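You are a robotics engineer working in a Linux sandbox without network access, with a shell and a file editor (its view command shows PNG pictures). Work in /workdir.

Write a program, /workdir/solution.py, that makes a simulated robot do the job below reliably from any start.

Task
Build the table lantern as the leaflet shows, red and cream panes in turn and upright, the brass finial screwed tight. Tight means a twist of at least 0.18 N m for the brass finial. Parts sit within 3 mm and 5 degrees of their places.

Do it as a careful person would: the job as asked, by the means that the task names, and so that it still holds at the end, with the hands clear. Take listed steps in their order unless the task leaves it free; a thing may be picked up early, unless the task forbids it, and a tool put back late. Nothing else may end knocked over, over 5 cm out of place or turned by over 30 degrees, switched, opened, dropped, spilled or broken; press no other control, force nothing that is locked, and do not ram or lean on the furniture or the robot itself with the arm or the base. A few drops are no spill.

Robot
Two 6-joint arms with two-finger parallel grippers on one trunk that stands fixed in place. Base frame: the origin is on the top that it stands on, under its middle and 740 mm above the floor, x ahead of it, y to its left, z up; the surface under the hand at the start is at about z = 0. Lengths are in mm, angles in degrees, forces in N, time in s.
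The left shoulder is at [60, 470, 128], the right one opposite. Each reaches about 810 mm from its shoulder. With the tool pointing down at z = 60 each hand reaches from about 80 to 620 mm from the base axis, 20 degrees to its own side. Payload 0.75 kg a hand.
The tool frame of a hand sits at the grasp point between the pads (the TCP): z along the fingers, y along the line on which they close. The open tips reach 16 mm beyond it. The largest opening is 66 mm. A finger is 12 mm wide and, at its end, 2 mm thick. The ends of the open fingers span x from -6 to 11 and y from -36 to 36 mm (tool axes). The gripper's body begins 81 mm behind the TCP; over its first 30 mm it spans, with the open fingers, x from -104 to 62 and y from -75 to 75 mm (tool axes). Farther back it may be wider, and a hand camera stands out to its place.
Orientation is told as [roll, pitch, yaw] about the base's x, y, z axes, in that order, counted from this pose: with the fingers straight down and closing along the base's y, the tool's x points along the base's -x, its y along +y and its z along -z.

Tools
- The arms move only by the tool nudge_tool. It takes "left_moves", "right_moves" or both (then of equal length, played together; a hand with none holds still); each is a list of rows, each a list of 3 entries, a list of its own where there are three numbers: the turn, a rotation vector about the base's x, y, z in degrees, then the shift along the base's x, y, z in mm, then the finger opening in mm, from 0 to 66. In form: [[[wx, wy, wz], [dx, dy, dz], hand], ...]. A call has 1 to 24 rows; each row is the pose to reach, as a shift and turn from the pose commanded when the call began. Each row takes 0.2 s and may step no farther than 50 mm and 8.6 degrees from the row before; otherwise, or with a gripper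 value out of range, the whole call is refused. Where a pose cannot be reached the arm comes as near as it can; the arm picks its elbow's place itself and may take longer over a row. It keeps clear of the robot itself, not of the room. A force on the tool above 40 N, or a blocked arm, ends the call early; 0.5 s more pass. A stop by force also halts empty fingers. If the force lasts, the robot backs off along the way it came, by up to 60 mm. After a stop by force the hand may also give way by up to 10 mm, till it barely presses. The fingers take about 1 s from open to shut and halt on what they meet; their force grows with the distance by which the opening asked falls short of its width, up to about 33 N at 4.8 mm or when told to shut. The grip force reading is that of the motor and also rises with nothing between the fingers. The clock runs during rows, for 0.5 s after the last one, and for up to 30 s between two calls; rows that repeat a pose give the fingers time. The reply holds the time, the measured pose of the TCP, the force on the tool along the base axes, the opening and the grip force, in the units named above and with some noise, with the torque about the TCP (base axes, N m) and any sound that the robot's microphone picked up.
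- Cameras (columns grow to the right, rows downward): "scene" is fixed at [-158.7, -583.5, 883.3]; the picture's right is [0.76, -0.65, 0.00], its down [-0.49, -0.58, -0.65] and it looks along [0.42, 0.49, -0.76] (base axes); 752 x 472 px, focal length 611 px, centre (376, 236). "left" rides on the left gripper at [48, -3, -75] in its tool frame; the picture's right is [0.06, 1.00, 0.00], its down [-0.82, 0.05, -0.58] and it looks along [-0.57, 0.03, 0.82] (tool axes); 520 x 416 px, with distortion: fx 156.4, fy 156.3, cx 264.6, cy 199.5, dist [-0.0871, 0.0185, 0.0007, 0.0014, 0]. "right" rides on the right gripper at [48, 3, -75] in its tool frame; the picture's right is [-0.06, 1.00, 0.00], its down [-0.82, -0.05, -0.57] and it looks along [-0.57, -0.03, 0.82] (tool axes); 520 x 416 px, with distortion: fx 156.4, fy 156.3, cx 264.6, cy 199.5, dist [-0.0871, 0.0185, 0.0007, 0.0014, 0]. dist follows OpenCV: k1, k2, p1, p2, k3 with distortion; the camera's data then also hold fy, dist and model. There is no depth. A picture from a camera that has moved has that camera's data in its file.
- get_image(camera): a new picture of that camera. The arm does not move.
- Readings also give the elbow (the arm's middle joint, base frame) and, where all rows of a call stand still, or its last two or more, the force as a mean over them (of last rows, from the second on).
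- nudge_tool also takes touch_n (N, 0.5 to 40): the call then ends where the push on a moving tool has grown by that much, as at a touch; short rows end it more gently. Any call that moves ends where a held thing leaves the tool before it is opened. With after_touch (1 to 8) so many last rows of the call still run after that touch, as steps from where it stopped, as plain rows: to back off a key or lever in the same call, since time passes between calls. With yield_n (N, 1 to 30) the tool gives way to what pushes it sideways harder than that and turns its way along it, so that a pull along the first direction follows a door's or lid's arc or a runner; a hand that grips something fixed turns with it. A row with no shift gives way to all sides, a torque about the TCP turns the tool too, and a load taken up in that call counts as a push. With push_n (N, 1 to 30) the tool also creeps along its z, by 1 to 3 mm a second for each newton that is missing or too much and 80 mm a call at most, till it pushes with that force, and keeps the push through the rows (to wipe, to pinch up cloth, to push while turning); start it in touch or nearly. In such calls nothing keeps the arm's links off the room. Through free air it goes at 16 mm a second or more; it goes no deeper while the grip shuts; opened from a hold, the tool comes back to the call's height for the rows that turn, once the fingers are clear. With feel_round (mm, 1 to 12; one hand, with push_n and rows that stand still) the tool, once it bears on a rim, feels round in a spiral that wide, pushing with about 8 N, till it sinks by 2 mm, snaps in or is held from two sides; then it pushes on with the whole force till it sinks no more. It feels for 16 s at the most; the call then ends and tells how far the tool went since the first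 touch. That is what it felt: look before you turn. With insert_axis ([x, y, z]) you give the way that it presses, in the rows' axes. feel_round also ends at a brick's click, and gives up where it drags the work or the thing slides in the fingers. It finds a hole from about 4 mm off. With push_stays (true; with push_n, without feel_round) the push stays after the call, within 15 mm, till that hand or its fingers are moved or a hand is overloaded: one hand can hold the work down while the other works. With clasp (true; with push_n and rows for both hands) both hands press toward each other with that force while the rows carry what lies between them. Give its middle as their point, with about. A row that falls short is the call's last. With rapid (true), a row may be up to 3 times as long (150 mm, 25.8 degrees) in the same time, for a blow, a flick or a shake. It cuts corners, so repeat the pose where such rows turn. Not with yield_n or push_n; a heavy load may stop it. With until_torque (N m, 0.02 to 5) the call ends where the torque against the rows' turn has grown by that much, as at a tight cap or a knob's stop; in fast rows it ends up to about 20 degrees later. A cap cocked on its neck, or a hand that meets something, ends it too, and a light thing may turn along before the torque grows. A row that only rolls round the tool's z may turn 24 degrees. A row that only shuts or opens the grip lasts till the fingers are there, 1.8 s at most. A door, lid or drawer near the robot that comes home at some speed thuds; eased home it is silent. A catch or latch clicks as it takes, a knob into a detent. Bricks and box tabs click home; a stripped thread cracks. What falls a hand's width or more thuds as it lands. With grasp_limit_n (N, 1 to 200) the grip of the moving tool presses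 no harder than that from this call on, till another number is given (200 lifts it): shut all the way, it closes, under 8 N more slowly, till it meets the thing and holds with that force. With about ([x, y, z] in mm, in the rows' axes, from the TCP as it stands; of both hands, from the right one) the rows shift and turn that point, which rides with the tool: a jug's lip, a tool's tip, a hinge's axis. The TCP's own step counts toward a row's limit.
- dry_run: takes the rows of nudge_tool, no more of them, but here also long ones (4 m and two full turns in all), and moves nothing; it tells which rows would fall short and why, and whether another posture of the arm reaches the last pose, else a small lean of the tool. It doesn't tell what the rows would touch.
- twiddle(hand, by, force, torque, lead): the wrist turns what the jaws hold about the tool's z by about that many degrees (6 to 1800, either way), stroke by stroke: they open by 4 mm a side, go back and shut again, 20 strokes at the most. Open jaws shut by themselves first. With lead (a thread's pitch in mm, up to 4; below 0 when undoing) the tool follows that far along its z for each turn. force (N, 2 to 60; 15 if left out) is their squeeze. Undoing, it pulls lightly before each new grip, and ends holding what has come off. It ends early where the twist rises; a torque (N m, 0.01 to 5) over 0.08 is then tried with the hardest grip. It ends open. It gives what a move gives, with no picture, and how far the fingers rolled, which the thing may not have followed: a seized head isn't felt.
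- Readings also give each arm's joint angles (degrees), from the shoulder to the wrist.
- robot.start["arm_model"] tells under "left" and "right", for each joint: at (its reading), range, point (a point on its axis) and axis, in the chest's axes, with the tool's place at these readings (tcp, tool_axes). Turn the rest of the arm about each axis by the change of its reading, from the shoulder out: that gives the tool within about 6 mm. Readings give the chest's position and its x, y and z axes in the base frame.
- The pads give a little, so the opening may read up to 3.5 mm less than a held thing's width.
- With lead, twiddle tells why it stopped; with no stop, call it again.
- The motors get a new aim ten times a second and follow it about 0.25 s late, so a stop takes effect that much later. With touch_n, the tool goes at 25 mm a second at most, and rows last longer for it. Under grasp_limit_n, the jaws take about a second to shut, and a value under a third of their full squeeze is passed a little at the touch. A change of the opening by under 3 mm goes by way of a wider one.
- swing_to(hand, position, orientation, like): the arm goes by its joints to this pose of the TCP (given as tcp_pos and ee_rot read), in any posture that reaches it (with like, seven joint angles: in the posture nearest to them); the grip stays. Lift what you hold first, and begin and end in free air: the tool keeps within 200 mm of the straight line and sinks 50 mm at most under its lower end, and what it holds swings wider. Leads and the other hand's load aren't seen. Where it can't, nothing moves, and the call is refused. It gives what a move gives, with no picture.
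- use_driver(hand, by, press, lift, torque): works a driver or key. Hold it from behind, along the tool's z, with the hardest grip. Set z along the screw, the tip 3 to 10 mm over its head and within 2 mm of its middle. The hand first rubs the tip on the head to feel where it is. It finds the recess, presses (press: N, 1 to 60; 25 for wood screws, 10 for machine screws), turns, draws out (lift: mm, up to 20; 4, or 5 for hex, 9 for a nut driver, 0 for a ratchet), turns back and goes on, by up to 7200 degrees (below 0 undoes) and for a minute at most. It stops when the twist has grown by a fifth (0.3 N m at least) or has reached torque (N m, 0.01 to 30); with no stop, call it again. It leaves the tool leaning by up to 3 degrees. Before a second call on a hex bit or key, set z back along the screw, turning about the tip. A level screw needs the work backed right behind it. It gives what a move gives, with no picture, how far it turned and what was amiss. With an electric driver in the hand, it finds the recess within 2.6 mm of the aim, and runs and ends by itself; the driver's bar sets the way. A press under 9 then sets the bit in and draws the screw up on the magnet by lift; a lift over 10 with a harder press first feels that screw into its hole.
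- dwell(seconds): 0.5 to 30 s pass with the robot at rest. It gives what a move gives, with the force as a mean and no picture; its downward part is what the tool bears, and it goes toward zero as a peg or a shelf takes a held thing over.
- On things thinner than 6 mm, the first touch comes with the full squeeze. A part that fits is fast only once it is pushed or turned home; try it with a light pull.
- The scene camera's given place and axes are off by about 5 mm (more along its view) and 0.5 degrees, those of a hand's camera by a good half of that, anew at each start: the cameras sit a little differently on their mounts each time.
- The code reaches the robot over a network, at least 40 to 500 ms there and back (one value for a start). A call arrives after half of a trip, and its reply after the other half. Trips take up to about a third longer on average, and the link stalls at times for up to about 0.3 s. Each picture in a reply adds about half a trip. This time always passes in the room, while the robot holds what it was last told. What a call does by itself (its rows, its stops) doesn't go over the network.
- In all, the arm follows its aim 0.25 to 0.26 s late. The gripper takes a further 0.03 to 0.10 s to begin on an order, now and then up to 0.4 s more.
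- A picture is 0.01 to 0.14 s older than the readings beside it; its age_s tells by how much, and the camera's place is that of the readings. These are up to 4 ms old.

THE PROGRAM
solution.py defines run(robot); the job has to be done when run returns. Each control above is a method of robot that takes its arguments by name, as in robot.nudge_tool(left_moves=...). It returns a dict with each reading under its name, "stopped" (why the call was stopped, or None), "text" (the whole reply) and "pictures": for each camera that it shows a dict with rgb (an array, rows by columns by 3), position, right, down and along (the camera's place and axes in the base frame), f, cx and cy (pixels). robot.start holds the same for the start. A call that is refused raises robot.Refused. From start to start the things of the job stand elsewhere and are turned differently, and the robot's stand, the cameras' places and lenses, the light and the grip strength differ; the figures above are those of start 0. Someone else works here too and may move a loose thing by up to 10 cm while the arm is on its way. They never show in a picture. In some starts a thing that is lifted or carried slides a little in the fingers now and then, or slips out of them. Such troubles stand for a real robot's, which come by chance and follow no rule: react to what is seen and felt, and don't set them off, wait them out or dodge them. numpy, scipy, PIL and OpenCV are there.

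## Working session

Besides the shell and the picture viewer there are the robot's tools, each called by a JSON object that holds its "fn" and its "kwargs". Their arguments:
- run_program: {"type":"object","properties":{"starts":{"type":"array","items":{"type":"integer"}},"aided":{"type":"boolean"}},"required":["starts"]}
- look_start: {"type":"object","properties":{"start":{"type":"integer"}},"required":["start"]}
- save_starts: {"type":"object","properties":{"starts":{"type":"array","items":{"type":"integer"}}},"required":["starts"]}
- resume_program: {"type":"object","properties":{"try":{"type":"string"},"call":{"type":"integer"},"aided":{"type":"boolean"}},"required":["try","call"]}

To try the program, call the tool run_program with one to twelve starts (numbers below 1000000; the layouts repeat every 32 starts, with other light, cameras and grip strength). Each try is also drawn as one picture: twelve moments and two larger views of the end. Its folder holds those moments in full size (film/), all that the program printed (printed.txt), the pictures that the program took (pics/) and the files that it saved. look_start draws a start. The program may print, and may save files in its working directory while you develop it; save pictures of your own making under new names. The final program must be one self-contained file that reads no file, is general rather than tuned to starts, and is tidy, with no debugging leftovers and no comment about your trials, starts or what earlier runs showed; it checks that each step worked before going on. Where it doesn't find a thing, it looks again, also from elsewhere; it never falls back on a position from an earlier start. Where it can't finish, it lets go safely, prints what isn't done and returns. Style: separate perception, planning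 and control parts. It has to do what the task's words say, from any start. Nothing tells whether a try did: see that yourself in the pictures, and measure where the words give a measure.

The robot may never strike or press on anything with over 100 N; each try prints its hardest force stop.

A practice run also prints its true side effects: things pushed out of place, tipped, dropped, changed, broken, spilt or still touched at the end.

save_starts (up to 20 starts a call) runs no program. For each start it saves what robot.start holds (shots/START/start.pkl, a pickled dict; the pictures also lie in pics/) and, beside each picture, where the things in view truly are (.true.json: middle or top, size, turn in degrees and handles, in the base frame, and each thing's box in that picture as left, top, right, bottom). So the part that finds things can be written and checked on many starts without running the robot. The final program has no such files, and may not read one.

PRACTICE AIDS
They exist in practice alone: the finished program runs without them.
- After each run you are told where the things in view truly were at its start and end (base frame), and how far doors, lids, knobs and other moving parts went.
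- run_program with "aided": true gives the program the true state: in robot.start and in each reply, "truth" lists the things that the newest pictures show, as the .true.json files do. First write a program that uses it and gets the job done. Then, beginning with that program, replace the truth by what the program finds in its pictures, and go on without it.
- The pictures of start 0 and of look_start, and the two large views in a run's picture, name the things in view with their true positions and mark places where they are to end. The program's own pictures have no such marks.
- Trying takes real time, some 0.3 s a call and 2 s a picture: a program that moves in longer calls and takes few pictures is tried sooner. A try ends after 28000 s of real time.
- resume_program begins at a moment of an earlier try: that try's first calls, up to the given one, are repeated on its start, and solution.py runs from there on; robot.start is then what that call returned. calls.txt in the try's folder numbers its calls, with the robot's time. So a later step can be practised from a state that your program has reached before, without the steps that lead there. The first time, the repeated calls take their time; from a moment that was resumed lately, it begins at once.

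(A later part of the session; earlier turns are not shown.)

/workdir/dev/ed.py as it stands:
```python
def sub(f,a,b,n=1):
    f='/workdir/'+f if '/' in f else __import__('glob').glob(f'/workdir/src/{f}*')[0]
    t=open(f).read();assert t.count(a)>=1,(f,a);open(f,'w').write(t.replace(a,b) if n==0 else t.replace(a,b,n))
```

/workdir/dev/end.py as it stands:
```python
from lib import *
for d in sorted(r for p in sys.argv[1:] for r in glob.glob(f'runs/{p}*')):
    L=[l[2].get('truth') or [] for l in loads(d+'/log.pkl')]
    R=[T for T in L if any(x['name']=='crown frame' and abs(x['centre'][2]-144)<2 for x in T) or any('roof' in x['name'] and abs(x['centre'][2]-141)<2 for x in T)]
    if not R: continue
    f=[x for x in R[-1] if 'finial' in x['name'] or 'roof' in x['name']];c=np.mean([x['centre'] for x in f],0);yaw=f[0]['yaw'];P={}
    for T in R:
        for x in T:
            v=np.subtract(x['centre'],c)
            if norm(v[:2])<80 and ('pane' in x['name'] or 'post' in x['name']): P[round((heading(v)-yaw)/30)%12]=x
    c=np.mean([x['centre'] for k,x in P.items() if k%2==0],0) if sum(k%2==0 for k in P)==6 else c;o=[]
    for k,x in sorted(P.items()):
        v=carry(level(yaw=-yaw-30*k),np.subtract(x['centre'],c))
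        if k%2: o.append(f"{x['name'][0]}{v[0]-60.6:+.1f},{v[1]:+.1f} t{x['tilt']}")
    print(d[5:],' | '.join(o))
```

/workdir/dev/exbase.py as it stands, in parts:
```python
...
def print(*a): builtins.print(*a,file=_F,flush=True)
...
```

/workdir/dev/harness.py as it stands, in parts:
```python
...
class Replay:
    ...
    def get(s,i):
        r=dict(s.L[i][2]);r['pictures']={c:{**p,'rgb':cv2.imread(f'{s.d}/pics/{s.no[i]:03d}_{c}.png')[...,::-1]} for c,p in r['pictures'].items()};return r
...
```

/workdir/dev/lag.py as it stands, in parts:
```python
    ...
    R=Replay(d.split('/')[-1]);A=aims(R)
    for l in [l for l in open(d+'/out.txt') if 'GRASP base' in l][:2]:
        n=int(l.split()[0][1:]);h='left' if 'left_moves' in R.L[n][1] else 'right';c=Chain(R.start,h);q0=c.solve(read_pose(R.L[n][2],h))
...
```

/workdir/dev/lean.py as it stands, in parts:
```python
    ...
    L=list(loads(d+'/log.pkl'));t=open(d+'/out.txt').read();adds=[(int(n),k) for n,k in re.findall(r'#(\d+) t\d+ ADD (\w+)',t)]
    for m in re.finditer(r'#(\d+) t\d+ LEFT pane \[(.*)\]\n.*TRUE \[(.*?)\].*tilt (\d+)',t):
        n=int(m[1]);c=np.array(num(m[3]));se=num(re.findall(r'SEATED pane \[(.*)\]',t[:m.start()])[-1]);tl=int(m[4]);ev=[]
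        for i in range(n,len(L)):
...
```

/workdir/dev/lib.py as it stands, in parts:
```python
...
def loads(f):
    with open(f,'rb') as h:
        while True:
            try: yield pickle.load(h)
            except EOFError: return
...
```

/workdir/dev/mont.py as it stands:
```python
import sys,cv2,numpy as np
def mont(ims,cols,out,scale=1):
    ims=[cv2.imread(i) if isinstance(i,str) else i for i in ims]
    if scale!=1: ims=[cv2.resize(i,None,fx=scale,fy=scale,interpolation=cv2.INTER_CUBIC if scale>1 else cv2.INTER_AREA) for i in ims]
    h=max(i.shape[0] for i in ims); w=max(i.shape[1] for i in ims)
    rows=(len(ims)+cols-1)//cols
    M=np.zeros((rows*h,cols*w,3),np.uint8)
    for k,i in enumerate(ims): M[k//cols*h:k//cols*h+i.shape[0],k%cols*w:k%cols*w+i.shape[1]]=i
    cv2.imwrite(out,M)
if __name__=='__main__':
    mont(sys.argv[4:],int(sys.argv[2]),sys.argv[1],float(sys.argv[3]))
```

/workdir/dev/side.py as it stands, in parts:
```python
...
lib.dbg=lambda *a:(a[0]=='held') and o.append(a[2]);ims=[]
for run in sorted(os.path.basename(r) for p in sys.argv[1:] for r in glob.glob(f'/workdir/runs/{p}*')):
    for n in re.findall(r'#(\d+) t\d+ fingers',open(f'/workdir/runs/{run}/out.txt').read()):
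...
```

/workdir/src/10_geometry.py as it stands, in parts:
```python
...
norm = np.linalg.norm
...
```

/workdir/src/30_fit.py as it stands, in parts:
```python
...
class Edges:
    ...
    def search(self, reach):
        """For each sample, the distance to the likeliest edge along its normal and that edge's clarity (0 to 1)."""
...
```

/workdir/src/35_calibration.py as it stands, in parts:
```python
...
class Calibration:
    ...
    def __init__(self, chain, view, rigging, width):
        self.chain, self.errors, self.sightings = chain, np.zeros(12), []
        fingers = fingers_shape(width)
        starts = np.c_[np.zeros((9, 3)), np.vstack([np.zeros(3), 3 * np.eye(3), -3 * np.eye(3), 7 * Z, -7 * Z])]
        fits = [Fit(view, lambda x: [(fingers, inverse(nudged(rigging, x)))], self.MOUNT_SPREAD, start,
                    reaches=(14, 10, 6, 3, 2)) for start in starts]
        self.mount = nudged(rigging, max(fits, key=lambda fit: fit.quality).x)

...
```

```bash
cd /workdir; cat > dev/e.py <<'E'
from ed import *
sub('35_','''        starts = np.c_[np.zeros((9, 3)), np.vstack([np.zeros(3), 3 * np.eye(3), -3 * np.eye(3), 7 * Z, -7 * Z])]
''','''        starts = [(0, 0, 0, x, y, z) for x in range(-8, 9, 4) for y in (-4, 0, 4) for z in range(-8, 9, 4)]
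''')
E
cd dev; python e.py; cd ..; python dev/end.py 021 022 023; cat dev/harness.py | head -80
```

```text
021_start123 c-2.1,-0.7 t3 | r+0.1,+0.0 t0 | c-0.2,-0.6 t0 | r+0.5,-0.2 t0 | c+0.7,+0.0 t0 | r+0.1,-1.1 t0
021_start129 r+0.4,-0.8 t0 | c+0.5,+0.3 t0 | r+0.1,+0.1 t0 | c+0.2,-1.2 t0 | r-0.2,-1.0 t0 | c-2.6,-0.6 t3
021_start130 r-0.4,-0.6 t0 | c-0.0,+1.3 t0 | r-0.1,+0.7 t0 | c-0.1,-0.4 t0 | r-0.2,+0.3 t0 | c-0.1,+0.4 t0
021_start131 r-2.5,+0.4 t3 | c+0.2,+1.5 t0 | r-0.1,+1.6 t0 | c+0.4,+1.3 t0 | r+0.0,+1.3 t0 | c-0.6,+0.7 t0
021_start132 c-1.8,-1.3 t3 | r+0.1,-1.3 t0 | c-0.3,-0.7 t0 | r+0.4,-0.7 t0 | c-0.2,-0.4 t0 | r-0.3,-0.7 t0
021_start133 r+0.1,+0.4 t0 | c+0.5,-0.6 t0 | r-2.0,-0.7 t3 | c-2.7,-0.9 t3 | r+0.3,-0.8 t0 | c-2.3,-0.6 t3
021_start134 c+0.5,+0.0 t0 | r-0.5,+0.5 t0 | c+0.1,+0.3 t0 | r-1.8,+0.6 t3 | c+0.1,+0.9 t0 | r-1.2,-0.1 t2
021_start135 c+1.9,+0.6 t3 | r+0.2,+0.7 t0 | c-1.8,+0.5 t3 | r+0.1,+0.9 t0 | c-0.4,+1.4 t0 | r-0.2,+1.1 t0
021_start136 c+2.3,+1.4 t3 | r+0.4,+1.2 t0 | c-0.5,+0.9 t0 | r-0.1,+0.6 t0 | c+0.1,+1.3 t0 | r+0.4,+1.4 t0
021_start137 c-0.3,+1.0 t0 | r-0.0,+1.1 t0 | c+2.0,+0.4 t2 | r+0.1,+0.0 t0 | c-0.2,-0.6 t0 | r+0.1,+1.1 t0
022_start138 r+2.0,+0.2 t2 | c-0.3,-0.3 t0 | r+0.2,-0.9 t0 | c+0.4,-0.3 t0 | r+0.2,-0.2 t0 | c-0.4,+0.8 t0
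022_start139 r-2.6,+0.4 t3 | c-0.9,+0.1 t0 | r+1.9,+0.5 t3 | c+0.3,+0.3 t0 | r+0.3,+0.5 t0 | c-0.3,-0.8 t0
022_start140 r-1.8,+0.3 t3 | c+0.4,+0.6 t0 | r-0.0,+0.8 t0 | c-0.3,+1.6 t0 | r-0.4,+1.4 t0 | c+0.6,+1.0 t0
022_start141 r+0.2,-0.7 t0 | c-0.3,-0.5 t0 | r+2.2,-0.0 t3 | c+0.0,+0.7 t0 | r-0.3,-0.5 t0 | c+0.3,-0.7 t0
022_start142 r-2.7,-1.1 t3 | c-0.1,-1.0 t0 | r+1.4,-0.8 t3 | c+0.5,-1.3 t0 | r-0.4,+0.2 t0 | c+0.1,-0.5 t0
022_start143 c-0.0,-0.1 t0 | r+0.2,-0.2 t0 | c-2.7,+0.5 t3 | r+0.0,+0.2 t0 | c-0.4,-0.5 t0 | r+0.5,-0.8 t0
022_start144 r+0.3,-0.4 t0 | c-0.6,-0.5 t0 | r-0.2,+0.2 t0 | c-1.8,-0.4 t2 | r-0.0,-0.3 t0 | c+1.8,-0.1 t2
022_start146 c+0.1,-1.1 t0 | r+0.3,+0.0 t0 | c-1.7,-0.9 t2 | r+0.5,-0.3 t0 | c-2.2,-0.9 t3 | r+0.0,-0.9 t0
022_start147 c+0.8,+0.6 t0 | r+0.1,+2.3 t0 | c+0.2,+1.2 t0 | r-0.6,+0.5 t0 | c+0.1,+1.5 t0 | r+0.1,+1.6 t0
023_start145 c-1.6,-0.3 t2 | r-0.1,+0.5 t0 | c-0.4,+0.2 t0 | r-1.7,+0.8 t2 | c+0.1,-0.1 t0 | r+0.6,-0.2 t0
023_start148 c+0.3,-0.4 t0 | r-1.6,-0.9 t3 | c-0.2,+0.2 t0 | r-0.4,+1.4 t0 | c-0.4,+0.6 t0 | r+0.3,-0.2 t0
023_start149 r-2.0,-0.3 t3 | c+0.3,-0.6 t0 | r+0.1,+0.5 t0 | c-2.2,+0.3 t2 | r-0.1,+0.6 t0 | c-2.4,-0.1 t3
023_start150 c-2.1,-0.9 t2 | r-0.3,-0.8 t0 | c+0.6,+0.7 t0 | r+0.2,+0.7 t0 | c-0.1,-0.0 t0 | r+0.2,+0.1 t0
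023_start151 r+0.0,+0.2 t0 | c-0.1,+0.6 t0 | r-0.2,+0.9 t0 | c-0.3,+0.1 t0 | r-2.4,-0.2 t3 | c+0.7,+0.1 t0
023_start152 r-2.6,-0.2 t3 | c-2.7,-0.6 t3 | r+0.1,+0.6 t0 | c-0.1,+0.7 t0 | r+0.5,+0.3 t0 | c-2.0,+0.6 t2
023_start153 c+0.4,+0.4 t0 | r+0.1,-0.2 t0 | c-0.3,+0.3 t0 | r-0.6,+0.6 t0 | c-0.2,+0.7 t0 | r+0.3,+1.1 t0
023_start154 c-0.1,+0.5 t0 | r-1.9,+1.5 t3 | c+0.2,+0.4 t0 | r+0.1,-0.1 t0 | c-0.2,+0.4 t0 | r-0.4,+0.6 t0
023_start165 c+0.4,+0.6 t0 | r+0.5,+0.5 t0 | c+2.1,+0.6 t3 | r+0.5,+0.2 t0 | c-2.5,-0.0 t3 | r-0.3,+0.0 t0
023_start166 r-2.0,+0.6 t3 | c+0.0,+1.1 t0 | r+0.7,+1.6 t0 | c+0.0,+1.0 t0 | r+0.2,+1.4 t0 | c-1.9,+0.5 t3
import pickle as _pk, time as _t, builtins as _b, traceback as _tb, os as _os
np.set_printoptions(precision=2,suppress=True,linewidth=200)
class Logger:
    n=0;out=None
    def __init__(s,robot):
        s.r=robot;s.start=robot.start;s.Refused=robot.Refused;s.f=open('log.pkl','wb');Logger.out=open('out.txt','w');s.put('start',{},robot.start);s.t=0;Logger.me=s
    def put(s,name,k,r):
        r=dict(r);r['pictures']={c:{a:b for a,b in p.items() if a!='rgb'} for c,p in (r.get('pictures') or {}).items()}
        _pk.dump((name,k,r),s.f);s.f.flush()
    def __getattr__(s,name):
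        def f(**k):
            r=getattr(s.r,name)(**k);Logger.n+=1;Logger.last=r;s.put(name,k,r);s.t=r.get('time_s',s.t)
            if r.get('stopped'): dbg('STOPPED',r['stopped'])
            for l in r['text'].split('\n'):
                if any(w in l.lower() for w in('sound','heard','microphone','short','reach')) : dbg('TEXT',l[:250])
            return r
        return f
def dbg(*a):
    a=[round(float(x),2) if isinstance(x,(float,np.floating)) else x for x in a]
    _b.print(f'#{Logger.n} t{getattr(getattr(Logger,"me",None),"t",0):.0f}',*a,file=Logger.out,flush=True)
class Replay:
    class Refused(Exception): pass
    class End(BaseException): pass
    def __init__(s,run,stop=1e9):
        s.d=f'/workdir/runs/{run}';s.L=[];s.stop=stop;s.t=0;Logger.me=s;Logger.n=0
        with open(s.d+'/log.pkl','rb') as f:
            while True:
                try: s.L.append(_pk.load(f))
                except EOFError: break
        fs=sorted({int(f.split('_')[0]) for f in _os.listdir(s.d+'/pics') if f.endswith('.png')});s.no=dict(zip([i for i,l in enumerate(s.L) if l[2]['pictures']],fs))
        s.start=s.get(0)
    def get(s,i):
        r=dict(s.L[i][2]);r['pictures']={c:{**p,'rgb':cv2.imread(f'{s.d}/pics/{s.no[i]:03d}_{c}.png')[...,::-1]} for c,p in r['pictures'].items()};return r
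    def __getattr__(s,name):
        def f(**k):
            Logger.n+=1
            if Logger.n>=len(s.L) or Logger.n>s.stop or s.L[Logger.n][0]!=name: raise Replay.End(Logger.n,name)
            r=s.get(Logger.n);s.t=r.get('time_s',s.t);return r
        return f
KEPT=[]
def keep(view,fit):
    if Logger.out is not None and isinstance(Logger.me,Logger):
        with open('fits.pkl','ab') as f: _pk.dump((Logger.n,fit.edges.pixels.astype('f4'),fit.support.astype('f4')),f)
def fill(bench,lay,finial,base=None):
    T=lambda n:[level((*t['centre'][:2],t['foot_top_z'][0]),t['yaw']) for t in lay['things'] if n in t['name']]
    B=bench.things;B.append(Thing(BASE,level((*lay['base'],0),30) if base is None else base))
    for k,n in((CANDLE,'candle'),(SHADE,'shade'),(CROWN,'crown'),(ROOF,'roof')): B.append(Thing(k,T(n)[0]))
    B.append(Thing(FINIAL,level((*finial,0))))
    for rk,k,n in((POST_RACK,POST,'post'),(PANE_RACK,PANE,'pane')):
        P=T(n);l=carry(inverse(P[0]),[p[:3,3] for p in P]);r=Thing(rk,upright(P[0]@level((l.min(0)+l.max(0))/2)));B.append(r)
        for s in rk.seats:
            t=Thing(k,s,r);B.append(t)
            if k is PANE: t.colour='red' if min(norm((t.frame-p)[:2,3]) for p in T('red'))<9 else 'cream'
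    bench.leaflet=np.array([max(t.frame[0,3] for t in B)+70,80,0])
def _names(): return {k:v for k,v in globals().items() if isinstance(v,(Kind,type)) and not k.startswith('_')}
def checkpoint(job,step):
    ids={id(v):k for k,v in _names().items()}
    class P(_pk.Pickler):
        def persistent_id(s,o): return 'robot' if isinstance(o,(Logger,Replay)) else 'none' if isinstance(o,View) else ids.get(id(o))
    with open(f'ck{Logger.n}.pkl','wb') as f: P(f).dump((job,step,Logger.n))
    dbg('CHECKPOINT',step)
def restore(path,robot):
    class U(_pk.Unpickler):
        def persistent_load(s,k): return robot if k=='robot' else None if k=='none' else _names()[k]
    job,step,Logger.n=U(open(path,'rb')).load();job.bench.__dict__={**Bench([a.chain.shoulder for a in job.arms]).__dict__,**job.bench.__dict__};return job,step
JOB=[None]
def note_view(view):
    view.n=Logger.n
    if isinstance(Logger.me,Logger):
        with open('views.pkl','ab') as f: _pk.dump((Logger.n,view.pose,np.packbits(view.clear),[(t.kind.name,t.frame,getattr(t.holder,'hand',None)) for t in JOB[0].bench.things]),f)
def truth(thing):
    c=carry(thing.frame,thing.kind.height/2*Z);T=[t for t in Logger.last.get('truth') or [] if thing.kind.name in t['name']]
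    if T: t=min(T,key=lambda t:norm(t['centre']-c));dbg('  TRUE',t['centre'],t['foot_top_z'],'tilt',t['tilt'],'yaw',t['yaw'],'mine',c,yaw_of(thing.frame))
def note_survey(shots):
    if isinstance(Logger.me,Logger): _pk.dump([(v.n,a.hand,q) for v,a,q in shots],open('survey.pkl' if not _os.path.exists('survey.pkl') else f'survey{Logger.n}.pkl','wb'))
```

```bash
cd /workdir; cat src/45_bench.py
```

```text
# ======================================================================================
# Perception: keeping track of the things
# ======================================================================================

STANDING_SPREAD = np.array([0.3, 0.3, 3, 4, 4, 0.8])
MEMBER_SPREAD = np.array([1, 1, 1, 1, 1, 0.6])
HELD_SPREAD = np.array([0.5, 1.2, 1.0, 1.0, 0.4, 1.2])
SLIPPED_SPREAD = np.array([0.02, 3, 0.02, 2, 0.02, 3])
HAND_SPREAD = np.array([0.1, 0.2, 0.1, 2.5, 0.8, 2.5])
LEANS = {POST: [polar(3, angle) for angle in range(0, 360, 60)], PANE: [angle * X for angle in (2.5, -2.5, 5, -5)]}
PLAIN = 0.3  # The least quality of a fit that counts as seeing the thing.


def spin_free(kind, spread):
    """The spread, without a turn about the axis for a round thing."""
    return spread * (1, 1, 0.01 if kind.period == ROUND else 1, 1, 1, 1)


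def slips(view, thing, limit, step, screens=()):
    """The likeliest frames for the spot where a thing was gripped, if it has slid or swung by up to limit."""
    pad, back = thing.holder.frame @ level(thing.kind.pad), inverse(view.pose)
    group, steps = [(thing.kind.shape, inverse(pad) @ thing.frame)], range(-limit, limit + 1, step)
    frames = [pad @ pose(slide * Z, swing * Y) for slide in steps for swing in steps]
    maps, screens = edge_maps(view), placed(screens, back)
    frames.sort(key=lambda frame: -best_shift(maps, Edges(view, placed(group, back @ frame), screens), 0)[1])
    return frames[:3]


class Bench:
    """All the things of the job, and where they were last seen."""

    def __init__(self, shoulders):
        self.things = []
        self.leaflet = None
        self.fixtures = [(Shape().drum(55, 0, 55).drum(38, 0, 100), np.eye(4)),
                         (Shape().drum(25, 0, 600), pose(60 * Z, -15 * Y)),
                         *((Shape().drum(105, 0, 20), level(shoulder * (1, 1, 0))) for shoulder in shoulders)]

    def all(self, kind):
        return [thing for thing in self.things if thing.kind is kind]

    def one(self, kind):
        return next(iter(self.all(kind)), None)

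    def held_by(self, holder):
        return [thing for thing in self.things if thing.holder is holder]

    def loose(self):
        return self.held_by(None)

    def bodies(self, *without):
        return [(thing.kind.shape, thing.frame) for thing in self.things if thing not in without]

    def obstacles(self, *without):
        """The bodies, the robot's mast and pedestals, and the leaflet."""
        leaflet = [] if self.leaflet is None else [(LEAFLET, pose(self.leaflet, 15 * Y))]
        return [*self.bodies(*without), *self.fixtures, *leaflet]

    def gaps(self, points, thing):
        """The distances on the table from many points to the nearest obstacle other than a thing."""
        without = [other for other in self.things if other is thing or other.holder]
        return functools.reduce(np.minimum, (shape.gaps(frame, points) for shape, frame in self.obstacles(*without)))

    def group(self, thing):
        """A thing and all that sits in it, as (shape, seat) pairs."""
        return [(thing.kind.shape, np.eye(4))] + [(member.kind.shape, member.seat) for member in self.held_by(thing)]

    def track(self, view, thing):
        """Follows a thing that stands on the table or sits in another from where it was; tells if it is seen."""
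        root = thing.holder or thing
        members = self.held_by(root)
        spread = spin_free(root.kind, STANDING_SPREAD)
        near, far = (seek(view, self.group(root), [upright(root.frame)], spread, span, self.bodies(root, *members))
                     for span in (8, 24))
        fit = far if far.quality > near.quality + 0.08 else near
        dbg('track', root.kind.name, fit.quality, len(fit.support), step_between(root.frame, fit.frame)); keep(view, fit)  #DBG
        if fit.quality < PLAIN or fit.extent < 25:
            return False
        root.seat = fit.frame
        if not members:
            return True
        spread = STANDING_SPREAD / (2, 2, 8, 8, 8, 2) if thing is root else spin_free(thing.kind, MEMBER_SPREAD)
        leaning = [upright(thing.frame @ level(SOCKET / 2 * Z), thing.frame[2, 3] + SOCKET / 2)
                   @ pose(turn=lean) @ level(-SOCKET / 2 * Z) for lean in LEANS.get(thing.kind, ())]
        fits = [fit_group(view, [(thing.kind.shape, np.eye(4))], frame, spread, self.bodies(thing), (3, 2, 1.5))
                for frame in (thing.frame, *leaning)]
        fit = max(fits, key=lambda fit: fit.quality + 0.08 * (fit is fits[0]))
        dbg('  own', thing.kind.name, fit.quality, len(fit.support), fit.x); keep(view, fit)  #DBG
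        if fit.quality >= PLAIN:
            thing.seat = fit.frame if thing is root else inverse(root.frame) @ fit.frame
        return thing is root or fit.quality >= PLAIN

    def track_held(self, view, thing):
        """Measures how a thing sits in the fingers, with the camera of the hand that holds it.

        Of a slim thing, that camera sees too little to tell how it has swung or slid.
        """
        pad = thing.holder.frame @ level(thing.kind.pad)
        trials = [(0, pad, HELD_SPREAD / 4)]
        if thing.kind in SLIM:
            trials = [(0, pad, HELD_SPREAD / (3, 99, 3, 99, 3, 99))]
        else:
            trials += [(0.03, pad, HELD_SPREAD), *((0.12, frame, HELD_SPREAD) for frame in slips(view, thing, 12, 3))]
        self._refit_held(view, thing, trials, self.bodies(thing))

    def track_side(self, view, thing):
        """Measures how a thing sits in the fingers, with the camera of the other hand."""
        tool = thing.holder.frame
        guesses = [tool @ level((x, 0, z)) for x in sorted(range(-14, 15, 2), key=abs) for z in (0, -3, 3)]
        fit = seek(view, [(fingers_shape(thing.holder.width), np.eye(4))], guesses, HAND_SPREAD, 0)
        dbg('fingers', fit.quality, fit.x); keep(view, fit)  #DBG
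        if fit.quality >= PLAIN:
            view.pose = tool @ inverse(fit.frame) @ view.pose
        finger = [(Shape().prism(rectangle(24, 60, 15) + 3 * X, -60), tool)]
        trials = [(0, frame, SLIPPED_SPREAD) for frame in slips(view, thing, 24, 2, finger)]
        self._refit_held(view, thing, [(-0.03, tool @ level(thing.kind.pad), SLIPPED_SPREAD), *trials], finger)

    def _refit_held(self, view, thing, trials, screens):
        """Takes the best fit of some trials, each a handicap, a frame for the pad and a spread."""
        seat = level(-np.array(thing.kind.pad)) @ thing.seat
        fits = [(fit_group(view, [(thing.kind.shape, seat)], frame, spread, screens, (3, 2, 1.5)), handicap)
                for handicap, frame, spread in trials]
        fit = max(fits, key=lambda entry: entry[0].total - 0.2 * entry[0].extent - entry[1] * fits[0][0].extent)[0]
        dbg('held', thing.kind.name, np.array([f.quality for f, _ in fits]), len(fit.support), step_between(np.eye(4), seat @ inverse(thing.frame) @ fit.frame)); keep(view, fit)  #DBG
        if fit.quality >= PLAIN:
            thing.seat = inverse(thing.holder.frame) @ fit.frame @ seat

    def has_stayed(self, thing, before, after):
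        """Tells from two views of the fixed camera that a dark thing still covers the same part of the table."""
        points = np.vstack([carry(frame, shape.skin) for shape, frame in placed(self.group(thing), thing.frame)])
        for shape, frame in self.bodies(thing, *self.held_by(thing)):
            points = points[~shape.hides(carry(inverse(frame), after.pose[:3, 3]), carry(inverse(frame), points))]
        if len(points) < 20:
            return True
        pixels = after.project(carry(inverse(after.pose), points))[None]
        old, new = (view.colours(pixels).mean(2) / view.smooth.mean() for view in (before, after))
        dbg('STAYED', np.mean(new > 1.8 * old + 0.1), len(points))  #DBG
        return np.mean(new > 1.8 * old + 0.1) < 0.1
```

```bash
cd /workdir; cat > dev/lean3.py <<'E'
from lib import *
import re
for d in sorted(r for p in sys.argv[1:] for r in glob.glob(f'/workdir/runs/{p}*')):
    L=[l[2].get('truth') or [] for l in loads(d+'/log.pkl')]
    O=open(d+'/out.txt').read().split('\n')
    ev=[(int(l.split()[0][1:]),l.split()[2]+' '+l.split()[3]) for l in O if re.match(r'#\d+ t\d+ (ADD|GRASP|TAP|SEATED|LEFT|STROKE|TIGHTEN)',l)]
    print(d[-12:])
    for i,l in enumerate(O):
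        if ' LEFT pane' in l:
            n=int(l.split()[0][1:]);c=np.array(eval(re.search(r'TRUE (\[.*?\])',O[i+1])[1]),float)
            s=next(O[j] for j in range(i,0,-1) if 'SEATED pane' in O[j]);ns=int(s.split()[0][1:]);hist=[];last=None
            for k in range(ns,len(L)):
                T=[t for t in L[k] if 'pane' in t['name'] and norm(np.array(t['centre'])-c)<8]
                if T and T[0]['tilt']!=last:
                    last=T[0]['tilt'];e=next((e for m,e in ev if m>=k),'end');hist.append(f'{last}@{k}({e[:9]})')
            if any(int(h.split('@')[0])>=2 for h in hist): print('   ',s[s.index('['):],' '.join(hist))
E
cd dev; python lean3.py 023 022 | cut -c1-200
```

```text
022_start138
    [ 0.14 -0.15  0.02 -0.02  0.51 -0.03] 0@312(SEATED pa) 2@314(LEFT pane)
    [ 0.14 -0.03  0.11  0.72  0.64  0.87] 0@334(SEATED pa) 1@546(STROKE 16) 0@548(STROKE 32) 2@611(STROKE 32) 0@613(TIGHTEN [) 2@622(TIGHTEN [) 3@623(TIGHTEN [) 4@624(TIGHTEN [) 2@627(end) 0@629(end)
    [ 0.15 -0.14 -0.02  0.49  1.33  0.  ] 0@398(SEATED pa) 1@546(STROKE 16) 0@548(STROKE 32) 2@611(STROKE 32) 0@613(TIGHTEN [) 2@622(TIGHTEN [) 3@623(TIGHTEN [) 4@624(TIGHTEN [) 5@625(TIGHTEN [) 4@626
022_start139
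    [ 0.27 -0.24  0.09  0.84  0.09 -0.35] 0@329(SEATED pa) 3@331(LEFT pane)
    [ 0.17  0.05  0.01  0.67 -0.66 -0.8 ] 1@358(SEATED pa) 0@360(LEFT pane) 2@642(STROKE 45) 0@644(TIGHTEN [) 1@659(TIGHTEN [) 2@660(TIGHTEN [) 3@662(TIGHTEN [) 2@665(end) 0@667(end)
    [ 0.09 -0.12  0.12 -0.07 -0.82 -0.32] 0@440(SEATED pa) 2@442(LEFT pane) 3@499(SEATED cr) 4@642(STROKE 45) 3@644(TIGHTEN [) 4@660(TIGHTEN [) 5@662(TIGHTEN [) 3@665(end) 4@666(end) 3@667(end)
022_start140
    [ 0.13  0.06 -0.1  -0.47 -0.33 -0.38] 1@355(SEATED pa) 2@357(LEFT pane) 3@402(TAP pane) 1@462(TAP pane) 0@465(TAP pane) 1@701(TIGHTEN [) 3@702(TIGHTEN [) 4@705(TIGHTEN [) 3@706(end) 0@708(end)
    [ 0.3   0.04  0.08 -0.82 -1.01 -0.06] 0@378(SEATED pa) 2@380(LEFT pane) 3@538(SEATED cr)
    [ 0.15 -0.19  0.14  0.44  0.05 -0.02] 0@410(SEATED pa) 1@689(TIGHTEN [) 0@690(TIGHTEN [) 1@701(TIGHTEN [) 3@702(TIGHTEN [) 4@703(TIGHTEN [) 0@708(end)
    [ 0.06 -0.05 -0.16 -0.35 -1.27 -0.19] 0@439(SEATED pa) 1@440(LEFT pane) 0@441(LEFT pane) 1@619(STROKE 17) 0@621(STROKE 32) 1@689(TIGHTEN [) 0@690(TIGHTEN [) 1@701(TIGHTEN [) 3@702(TIGHTEN [) 4@704
    [-0.39  0.03  0.1  -0.43 -1.53 -0.35] 0@499(SEATED pa) 1@619(STROKE 17) 0@621(STROKE 32) 1@650(STROKE 32) 0@651(STROKE 32) 1@701(TIGHTEN [) 2@702(TIGHTEN [) 3@703(TIGHTEN [) 4@705(TIGHTEN [) 3@706
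022_start141
    [ 0.61 -0.14 -0.03  0.51  1.48  3.41] 1@324(SEATED pa) 0@326(LEFT pane) 2@618(STROKE 66) 0@620(TIGHTEN [) 1@629(TIGHTEN [) 2@630(TIGHTEN [) 3@634(TIGHTEN [) 2@636(end) 1@637(end) 0@638(end)
    [ 0.06 -0.1  -0.08 -0.5  -0.92 -0.52] 0@375(SEATED pa) 1@565(STROKE 32) 0@566(STROKE 32) 1@584(STROKE 32) 0@586(STROKE 32) 2@618(STROKE 66) 0@620(TIGHTEN [) 1@629(TIGHTEN [) 3@630(TIGHTEN [) 2@636
    [-0.19  0.1   0.07 -0.72 -0.54  0.59] 0@402(SEATED pa) 3@404(LEFT pane)
022_start142
    [ 0.28 -0.18 -0.11 -0.68 -0.54 -0.14] 0@300(SEATED pa) 3@627(STROKE 79) 0@629(TIGHTEN [) 1@637(TIGHTEN [) 2@638(TIGHTEN [) 3@639(TIGHTEN [) 4@640(TIGHTEN [) 2@641(end) 1@642(end) 0@644(end)
    [ 0.42 -0.25  0.01  1.27  0.95  2.68] 0@332(SEATED pa) 1@475(SEATED cr) 0@479(LEFT crow) 1@536(SEATED ro) 0@539(LEFT roof) 3@627(STROKE 79) 0@629(TIGHTEN [) 1@637(TIGHTEN [) 2@638(TIGHTEN [) 3@639
    [ 0.01 -0.2   0.25  0.05 -0.97  0.07] 0@376(SEATED pa) 2@378(LEFT pane) 1@427(TAP pane) 2@430(TAP pane) 3@533(TAP roof)
    [ 0.02  0.06 -0.01  0.37 -0.26 -0.65] 0@402(SEATED pa) 2@627(STROKE 79) 0@629(TIGHTEN [) 1@637(TIGHTEN [) 2@638(TIGHTEN [) 3@639(TIGHTEN [) 4@640(TIGHTEN [) 3@641(end) 2@642(end) 3@644(end)
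    [-0.24  0.02  0.12 -0.31 -0.48 -0.72] 0@444(SEATED pa) 1@475(SEATED cr) 0@479(LEFT crow) 1@618(STROKE 32) 0@619(STROKE 79) 1@627(STROKE 79) 0@629(TIGHTEN [) 1@637(TIGHTEN [) 2@638(TIGHTEN [) 3@639
022_start143
    [ 0.21 -0.03 -0.01 -0.05  0.53 -0.51] 0@311(SEATED pa) 2@623(STROKE 40) 0@625(TIGHTEN [) 1@633(TIGHTEN [) 2@634(TIGHTEN [) 3@635(TIGHTEN [) 4@640(TIGHTEN [) 3@642(end) 0@644(end)
    [ 0.21  0.01 -0.08 -0.29 -0.2   0.25] 0@362(SEATED pa) 2@364(LEFT pane) 0@437(TAP pane) 3@623(STROKE 40) 0@625(TIGHTEN [) 2@634(TIGHTEN [) 3@635(TIGHTEN [) 4@639(TIGHTEN [) 0@644(end)
    [ 0.16 -0.01  0.   -0.89 -0.13 -0.76] 0@391(SEATED pa) 2@623(STROKE 40) 0@625(TIGHTEN [) 2@634(TIGHTEN [) 3@635(TIGHTEN [) 4@640(TIGHTEN [) 0@644(end)
    [ 0.11 -0.28 -0.07 -0.2   0.06 -0.17] 0@417(SEATED pa) 3@419(LEFT pane)
    [ 0.41  0.14 -0.21 -0.23 -0.48  1.35] 1@449(SEATED pa) 0@451(LEFT pane) 1@565(STROKE 32) 0@567(STROKE 32) 1@602(STROKE 32) 0@604(STROKE 32) 1@611(STROKE 32) 0@612(STROKE 40) 2@623(STROKE 40) 0@625
022_start144
    [ 0.02  0.14  0.19 -0.38 -1.01 -1.04] 0@320(SEATED pa) 2@583(TIGHTEN [) 3@604(TIGHTEN [) 2@606(TIGHTEN [) 3@613(TIGHTEN [) 2@616(STROKE 29) 0@618(STROKE 29) 2@625(STROKE 29) 0@627(TIGHTEN [) 1@640
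    [-0.07  0.01  0.2   1.04 -1.32 -0.41] 0@346(SEATED pa) 2@348(LEFT pane) 0@527(STROKE 31) 1@581(STROKE 65) 0@583(TIGHTEN [) 1@601(TIGHTEN [) 0@602(TIGHTEN [) 2@603(TIGHTEN [) 3@604(TIGHTEN [) 2@606
    [-0.02 -0.16 -0.05 -0.17 -0.01 -0.47] 0@376(SEATED pa) 1@378(LEFT pane) 0@379(LEFT pane) 2@603(TIGHTEN [) 1@606(TIGHTEN [) 0@607(TIGHTEN [) 1@608(TIGHTEN [) 2@614(TIGHTEN [) 1@616(STROKE 29) 0@618
    [ 0.05 -0.2  -0.03  0.22  1.85 -0.42] 1@426(SEATED pa) 2@428(LEFT pane)
022_start145
022_start146
    [ 0.02 -0.05 -0.19  0.66 -1.05 -0.79] 1@286(SEATED pa) 0@288(LEFT pane) 2@592(STROKE 46) 0@594(TIGHTEN [) 1@604(TIGHTEN [) 2@605(TIGHTEN [) 3@606(TIGHTEN [) 2@607(TIGHTEN [) 3@610(TIGHTEN [) 2@612
    [-0.03  0.07 -0.08  0.5  -0.84  0.26] 1@340(SEATED pa) 0@342(LEFT pane) 1@565(STROKE 32) 0@566(STROKE 32) 2@592(STROKE 46) 0@594(TIGHTEN [) 2@605(TIGHTEN [) 3@607(TIGHTEN [) 0@614(end)
    [-0.09  0.06  0.2   0.81 -1.5   0.5 ] 0@365(SEATED pa) 2@367(LEFT pane) 3@539(STROKE 32) 2@592(STROKE 46) 3@594(TIGHTEN [) 4@607(TIGHTEN [) 3@613(end)
    [ 0.   -0.12 -0.13 -0.7   1.16 -0.55] 1@394(SEATED pa) 0@396(LEFT pane) 1@448(SEATED cr) 0@451(LEFT crow) 2@592(STROKE 46) 3@606(TIGHTEN [) 2@607(TIGHTEN [) 3@611(TIGHTEN [) 2@612(end)
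    [-0.02 -0.2   0.1   1.45 -0.73 -0.21] 1@421(SEATED pa) 0@423(LEFT pane) 2@592(STROKE 46) 0@594(TIGHTEN [) 2@605(TIGHTEN [) 3@611(TIGHTEN [) 2@612(end) 3@613(end) 0@614(end)
022_start147
    [ 0.02 -0.2   0.05  0.72 -0.35 -0.15] 0@325(SEATED pa) 1@543(STROKE 17) 0@545(STROKE 32) 2@632(TIGHTEN [) 3@634(TIGHTEN [) 2@636(end) 1@637(end) 0@639(end)
    [ 0.68 -0.11  0.15 -0.14  1.14  3.99] 0@352(SEATED pa) 1@621(STROKE 33) 0@623(TIGHTEN [) 2@632(TIGHTEN [) 3@634(TIGHTEN [) 2@636(end) 1@637(end) 0@639(end)
    [ 0.12  0.12 -0.08 -0.3   0.31 -0.48] 0@375(SEATED pa) 2@632(TIGHTEN [) 3@635(TIGHTEN [) 2@636(end) 1@637(end) 0@639(end)
    [ 0.29 -0.27  0.25  0.06 -1.1  -0.45] 0@402(SEATED pa) 2@543(STROKE 17) 0@545(STROKE 32) 1@566(STROKE 32) 0@568(STROKE 32) 2@632(TIGHTEN [) 3@634(TIGHTEN [) 2@636(end) 0@637(end)
    [ 0.27 -0.09 -0.06  0.73 -0.29 -0.03] 0@433(SEATED pa) 2@543(STROKE 17) 0@545(STROKE 32) 1@621(STROKE 33) 0@623(TIGHTEN [) 2@632(TIGHTEN [) 3@635(TIGHTEN [) 2@636(end) 1@637(end) 0@638(end)
023_start145
    [ 0.07 -0.    0.17  0.15 -0.99 -0.56] 0@337(SEATED pa) 1@652(TIGHTEN [) 2@653(TIGHTEN [) 3@655(TIGHTEN [) 4@658(TIGHTEN [) 5@659(TIGHTEN [) 7@660(TIGHTEN [) 5@661(end) 4@662(end) 0@664(end)
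    [-0.06  0.11  0.22  0.96  1.53  0.25] 1@364(SEATED pa) 0@366(LEFT pane) 1@652(TIGHTEN [) 2@653(TIGHTEN [) 3@657(TIGHTEN [) 4@659(TIGHTEN [) 5@660(TIGHTEN [) 4@661(end) 3@662(end) 2@663(end)
    [ 0.03 -0.21  0.08  0.71 -0.48  0.09] 0@391(SEATED pa) 2@393(LEFT pane) 1@421(SEATED pa) 0@422(LEFT pane) 1@652(TIGHTEN [) 2@653(TIGHTEN [) 3@655(TIGHTEN [) 5@659(TIGHTEN [) 6@660(TIGHTEN [) 5@661
    [ 0.21  0.1   0.05 -0.15  0.19 -0.67] 0@421(SEATED pa) 1@653(TIGHTEN [) 2@654(TIGHTEN [) 3@655(TIGHTEN [) 5@659(TIGHTEN [) 6@660(TIGHTEN [) 5@661(end) 4@662(end) 2@664(end)
    [ 0.22 -0.11 -0.    0.85 -1.1  -0.43] 0@452(SEATED pa) 2@454(LEFT pane) 3@592(STROKE 32) 4@653(TIGHTEN [) 5@659(TIGHTEN [) 6@660(TIGHTEN [) 5@661(end) 4@662(end) 0@664(end)
023_start148
    [ 0.04 -0.06 -0.05  0.09 -0.03 -0.73] 0@311(SEATED pa) 2@313(LEFT pane) 3@330(TAP pane)
    [ 0.13 -0.16  0.02 -0.35  0.13  0.98] 1@336(SEATED pa) 2@338(LEFT pane) 3@440(LEFT pane) 4@625(STROKE 46) 0@627(TIGHTEN [) 1@635(TIGHTEN [) 2@636(TIGHTEN [) 3@637(TIGHTEN [) 4@642(TIGHTEN [) 2@645
    [ 0.04 -0.23  0.1  -0.27 -0.58  0.86] 1@389(SEATED pa) 0@391(LEFT pane) 1@625(STROKE 46) 2@627(TIGHTEN [) 3@640(TIGHTEN [) 2@645(end) 0@647(end)
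    [-0.31 -0.    0.17 -0.67  1.2  -1.03] 0@415(SEATED pa) 1@611(STROKE 32) 0@612(STROKE 46) 1@625(STROKE 46) 0@627(TIGHTEN [) 1@635(TIGHTEN [) 2@636(TIGHTEN [) 3@640(TIGHTEN [) 4@643(TIGHTEN [) 3@644
023_start149
    [-0.11  0.01  0.11 -0.66 -1.41 -0.9 ] 1@298(SEATED pa) 2@300(LEFT pane) 0@315(TAP pane) 2@593(STROKE 44) 4@606(TIGHTEN [) 3@609(end)
    [ 0.11 -0.02 -0.17 -0.04  0.48 -0.07] 0@345(SEATED pa) 1@494(SEATED ro) 0@498(LEFT roof) 3@593(STROKE 44) 2@605(TIGHTEN [) 4@606(TIGHTEN [) 5@607(TIGHTEN [) 4@608(end) 2@609(end)
    [ 0.2   0.16  0.02  0.    0.41 -0.4 ] 0@370(SEATED pa) 1@576(STROKE 32) 0@577(STROKE 32) 2@593(STROKE 44) 3@594(TIGHTEN [) 2@604(TIGHTEN [) 3@605(TIGHTEN [) 4@606(TIGHTEN [) 3@609(end)
    [ 0.09  0.11  0.18  0.35  0.56 -0.54] 0@430(SEATED pa) 1@432(LEFT pane) 0@433(LEFT pane) 3@593(STROKE 44) 0@595(TIGHTEN [) 2@605(TIGHTEN [) 4@606(TIGHTEN [) 5@607(TIGHTEN [) 4@608(end) 2@609(end) 
023_start150
    [ 0.06  0.15  0.06 -0.63 -0.36 -0.24] 0@315(SEATED pa) 2@317(LEFT pane)
    [ 0.17  0.08  0.02  0.52 -0.48  0.1 ] 0@363(SEATED pa) 2@614(STROKE 21) 0@616(TIGHTEN [) 1@630(TIGHTEN [) 2@631(TIGHTEN [) 3@633(TIGHTEN [) 4@634(TIGHTEN [) 5@636(TIGHTEN [) 4@637(end) 3@638(end) 
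    [ 0.17  0.1  -0.25 -0.87  0.35 -1.22] 0@387(SEATED pa) 2@614(STROKE 21) 0@616(TIGHTEN [) 1@629(TIGHTEN [) 2@630(TIGHTEN [) 3@631(TIGHTEN [) 2@632(TIGHTEN [) 3@633(TIGHTEN [) 4@634(TIGHTEN [) 5@635
023_start151
    [ 0.23 -0.12  0.02 -0.78  0.32  0.13] 0@338(SEATED pa) 2@340(LEFT pane) 3@564(STROKE 32) 2@622(STROKE 70) 3@624(TIGHTEN [) 4@638(TIGHTEN [) 3@641(end)
    [ 0.2   0.04 -0.07 -1.67 -0.9   0.09] 1@461(SEATED pa) 2@463(LEFT pane) 0@526(LEFT roof)
023_start152
    [ 0.04  0.05 -0.   -0.13 -1.02 -0.5 ] 0@358(SEATED pa) 1@404(TAP pane) 0@405(TAP pane) 2@644(STROKE 61) 3@646(TIGHTEN [) 4@659(TIGHTEN [) 3@662(end)
    [ 0.12  0.04  0.12  0.33 -0.35 -0.47] 0@383(SEATED pa) 1@523(SEATED cr) 0@526(LEFT crow) 1@629(STROKE 32) 0@630(STROKE 32) 1@636(STROKE 32) 0@638(STROKE 61) 2@644(STROKE 61) 0@646(TIGHTEN [) 1@658
    [ 0.41 -0.1   0.14  0.13  0.38 -0.63] 0@408(SEATED pa) 2@410(LEFT pane) 3@600(STROKE 32) 4@661(TIGHTEN [) 3@662(end)
    [ 0.09 -0.06 -0.15  0.21 -0.27  0.54] 0@431(SEATED pa) 1@523(SEATED cr) 0@526(LEFT crow) 1@600(STROKE 32) 0@601(STROKE 32) 1@618(STROKE 32) 0@619(STROKE 32) 1@628(STROKE 32) 0@630(STROKE 32) 2@636
    [ 0.06 -0.04  0.02  0.37  0.06 -0.42] 0@459(SEATED pa) 1@523(SEATED cr) 0@526(LEFT crow) 1@618(STROKE 32) 0@619(STROKE 32) 2@644(STROKE 61) 0@646(TIGHTEN [) 2@659(TIGHTEN [) 3@660(TIGHTEN [) 2@662
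    [ 0.47  0.02 -0.05  0.08 -0.48  0.92] 1@487(SEATED pa) 0@520(TAP crown) 2@644(STROKE 61) 0@646(TIGHTEN [) 2@659(TIGHTEN [) 3@661(TIGHTEN [) 2@662(end) 1@663(end) 0@665(end)
023_start153
    [-0.07 -0.07 -0.02 -0.13 -0.54 -0.53] 0@330(SEATED pa) 2@613(TIGHTEN [) 3@615(TIGHTEN [) 2@618(end) 1@619(end) 0@620(end)
    [ 0.17 -0.3  -0.11 -0.15 -1.33  0.37] 1@403(SEATED pa) 2@405(LEFT pane) 1@425(TAP pane) 0@426(TAP pane)
    [-0.22  0.12  0.04 -1.01 -0.33 -1.02] 0@431(SEATED pa) 1@433(LEFT pane) 0@434(LEFT pane) 1@475(SEATED cr) 0@479(LEFT crow) 2@613(TIGHTEN [) 3@615(TIGHTEN [) 2@618(end) 1@619(end) 0@621(end)
023_start154
    [ 0.13 -0.1   0.14  0.19  0.02 -1.11] 0@327(SEATED pa) 2@490(SEATED cr) 0@494(LEFT crow)
    [ 0.09 -0.22 -0.2  -0.77 -0.6  -0.83] 0@349(SEATED pa) 2@351(LEFT pane) 0@454(SEATED pa) 1@488(TAP crown) 0@494(LEFT crow)
    [ 0.13 -0.12 -0.01  0.06  0.66 -0.49] 0@396(SEATED pa) 2@398(LEFT pane) 0@494(LEFT crow) 1@597(STROKE 30) 0@599(TIGHTEN [) 2@613(TIGHTEN [) 3@617(TIGHTEN [) 2@628(STROKE 32) 0@630(STROKE 32) 1@683
    [ 0.34 -0.11 -0.05 -1.57  0.12 -0.34] 0@426(SEATED pa) 1@490(SEATED cr) 2@493(LEFT crow) 0@494(LEFT crow) 2@574(STROKE 32) 0@576(STROKE 32) 1@611(TIGHTEN [) 2@613(TIGHTEN [) 3@614(TIGHTEN [) 1@628
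    [-0.02 -0.13 -0.07  0.29  0.47 -0.46] 0@455(SEATED pa) 2@457(LEFT pane) 3@490(SEATED cr)
023_start165
    [ 0.22 -0.18 -0.02  0.27  0.56 -0.43] 1@301(SEATED pa) 0@303(LEFT pane) 1@578(STROKE 32) 0@579(STROKE 32) 1@629(TIGHTEN [) 2@630(TIGHTEN [) 3@631(TIGHTEN [) 4@635(TIGHTEN [) 3@636(TIGHTEN [) 4@638
    [ 0.13 -0.11 -0.05 -0.32 -0.44 -0.03] 1@324(SEATED pa) 0@326(LEFT pane) 1@588(STROKE 32) 0@589(STROKE 32) 2@601(STROKE 32) 0@603(STROKE 32) 1@609(STROKE 32) 0@610(STROKE 43) 1@630(TIGHTEN [) 2@631
    [ 0.18 -0.07 -0.21 -0.72 -1.22 -0.18] 1@352(SEATED pa) 0@354(LEFT pane) 1@617(STROKE 43) 0@619(TIGHTEN [) 1@630(TIGHTEN [) 2@631(TIGHTEN [) 3@633(TIGHTEN [) 4@635(TIGHTEN [) 5@639(TIGHTEN [) 3@640
    [ 0.26 -0.03  0.11 -0.04 -0.63  0.09] 0@377(SEATED pa) 1@569(STROKE 32) 0@570(STROKE 32) 2@578(STROKE 32) 0@580(STROKE 32) 1@588(STROKE 32) 0@589(STROKE 32) 3@601(STROKE 32)
    [ 0.49 -0.26 -0.31 -0.17 -1.01  1.22] 1@404(SEATED pa) 0@406(LEFT pane) 1@629(TIGHTEN [) 2@630(TIGHTEN [) 3@631(TIGHTEN [) 4@635(TIGHTEN [) 3@641(end)
    [-0.1  -0.01  0.09 -0.54 -0.44  0.07] 0@432(SEATED pa) 1@617(STROKE 43) 0@619(TIGHTEN [) 2@630(TIGHTEN [) 3@633(TIGHTEN [) 4@635(TIGHTEN [) 3@641(end) 0@642(end)
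023_start166
    [ 0.02  0.    0.14 -0.51 -1.36 -0.27] 1@457(SEATED pa) 2@459(LEFT pane) 3@606(TAP pane) 4@792(STROKE 45) 3@794(TIGHTEN [) 4@809(TIGHTEN [) 3@818(end)
    [ 0.4   0.04  0.03 -0.14 -1.3   0.28] 0@485(SEATED pa) 1@486(LEFT pane) 2@487(LEFT pane) 0@730(STROKE 32) 1@792(STROKE 45) 0@794(TIGHTEN [) 2@808(TIGHTEN [) 3@809(TIGHTEN [) 4@810(TIGHTEN [) 2@818
    [ 0.26  0.04  0.11 -0.61 -2.08 -0.08] 1@527(SEATED pa) 0@529(LEFT pane) 1@777(STROKE 32) 0@778(STROKE 32) 1@792(STROKE 45) 0@794(TIGHTEN [) 1@807(TIGHTEN [) 2@808(TIGHTEN [) 4@809(TIGHTEN [) 5@810
    [ 0.42  0.15  0.36 -0.51 -0.13 -0.25] 1@556(SEATED pa) 0@558(LEFT pane) 1@792(STROKE 45) 2@794(TIGHTEN [) 3@809(TIGHTEN [) 4@811(TIGHTEN [) 3@813(TIGHTEN [) 4@814(TIGHTEN [) 3@818(end)
    [ 0.12 -0.11  0.13 -0.57 -2.53 -0.41] 1@584(SEATED pa) 0@586(LEFT pane) 1@792(STROKE 45) 0@793(TIGHTEN [) 1@807(TIGHTEN [) 2@808(TIGHTEN [) 4@809(TIGHTEN [) 5@810(TIGHTEN [) 6@811(TIGHTEN [) 4@818
    [ 0.53  0.03  0.43 -0.06 -0.82  1.11] 1@613(SEATED pa) 0@615(LEFT pane) 1@650(LEFT crow) 0@651(LEFT crow) 1@728(STROKE 32) 0@729(STROKE 32) 1@742(STROKE 32) 0@744(STROKE 32) 1@792(STROKE 45) 0@794
```

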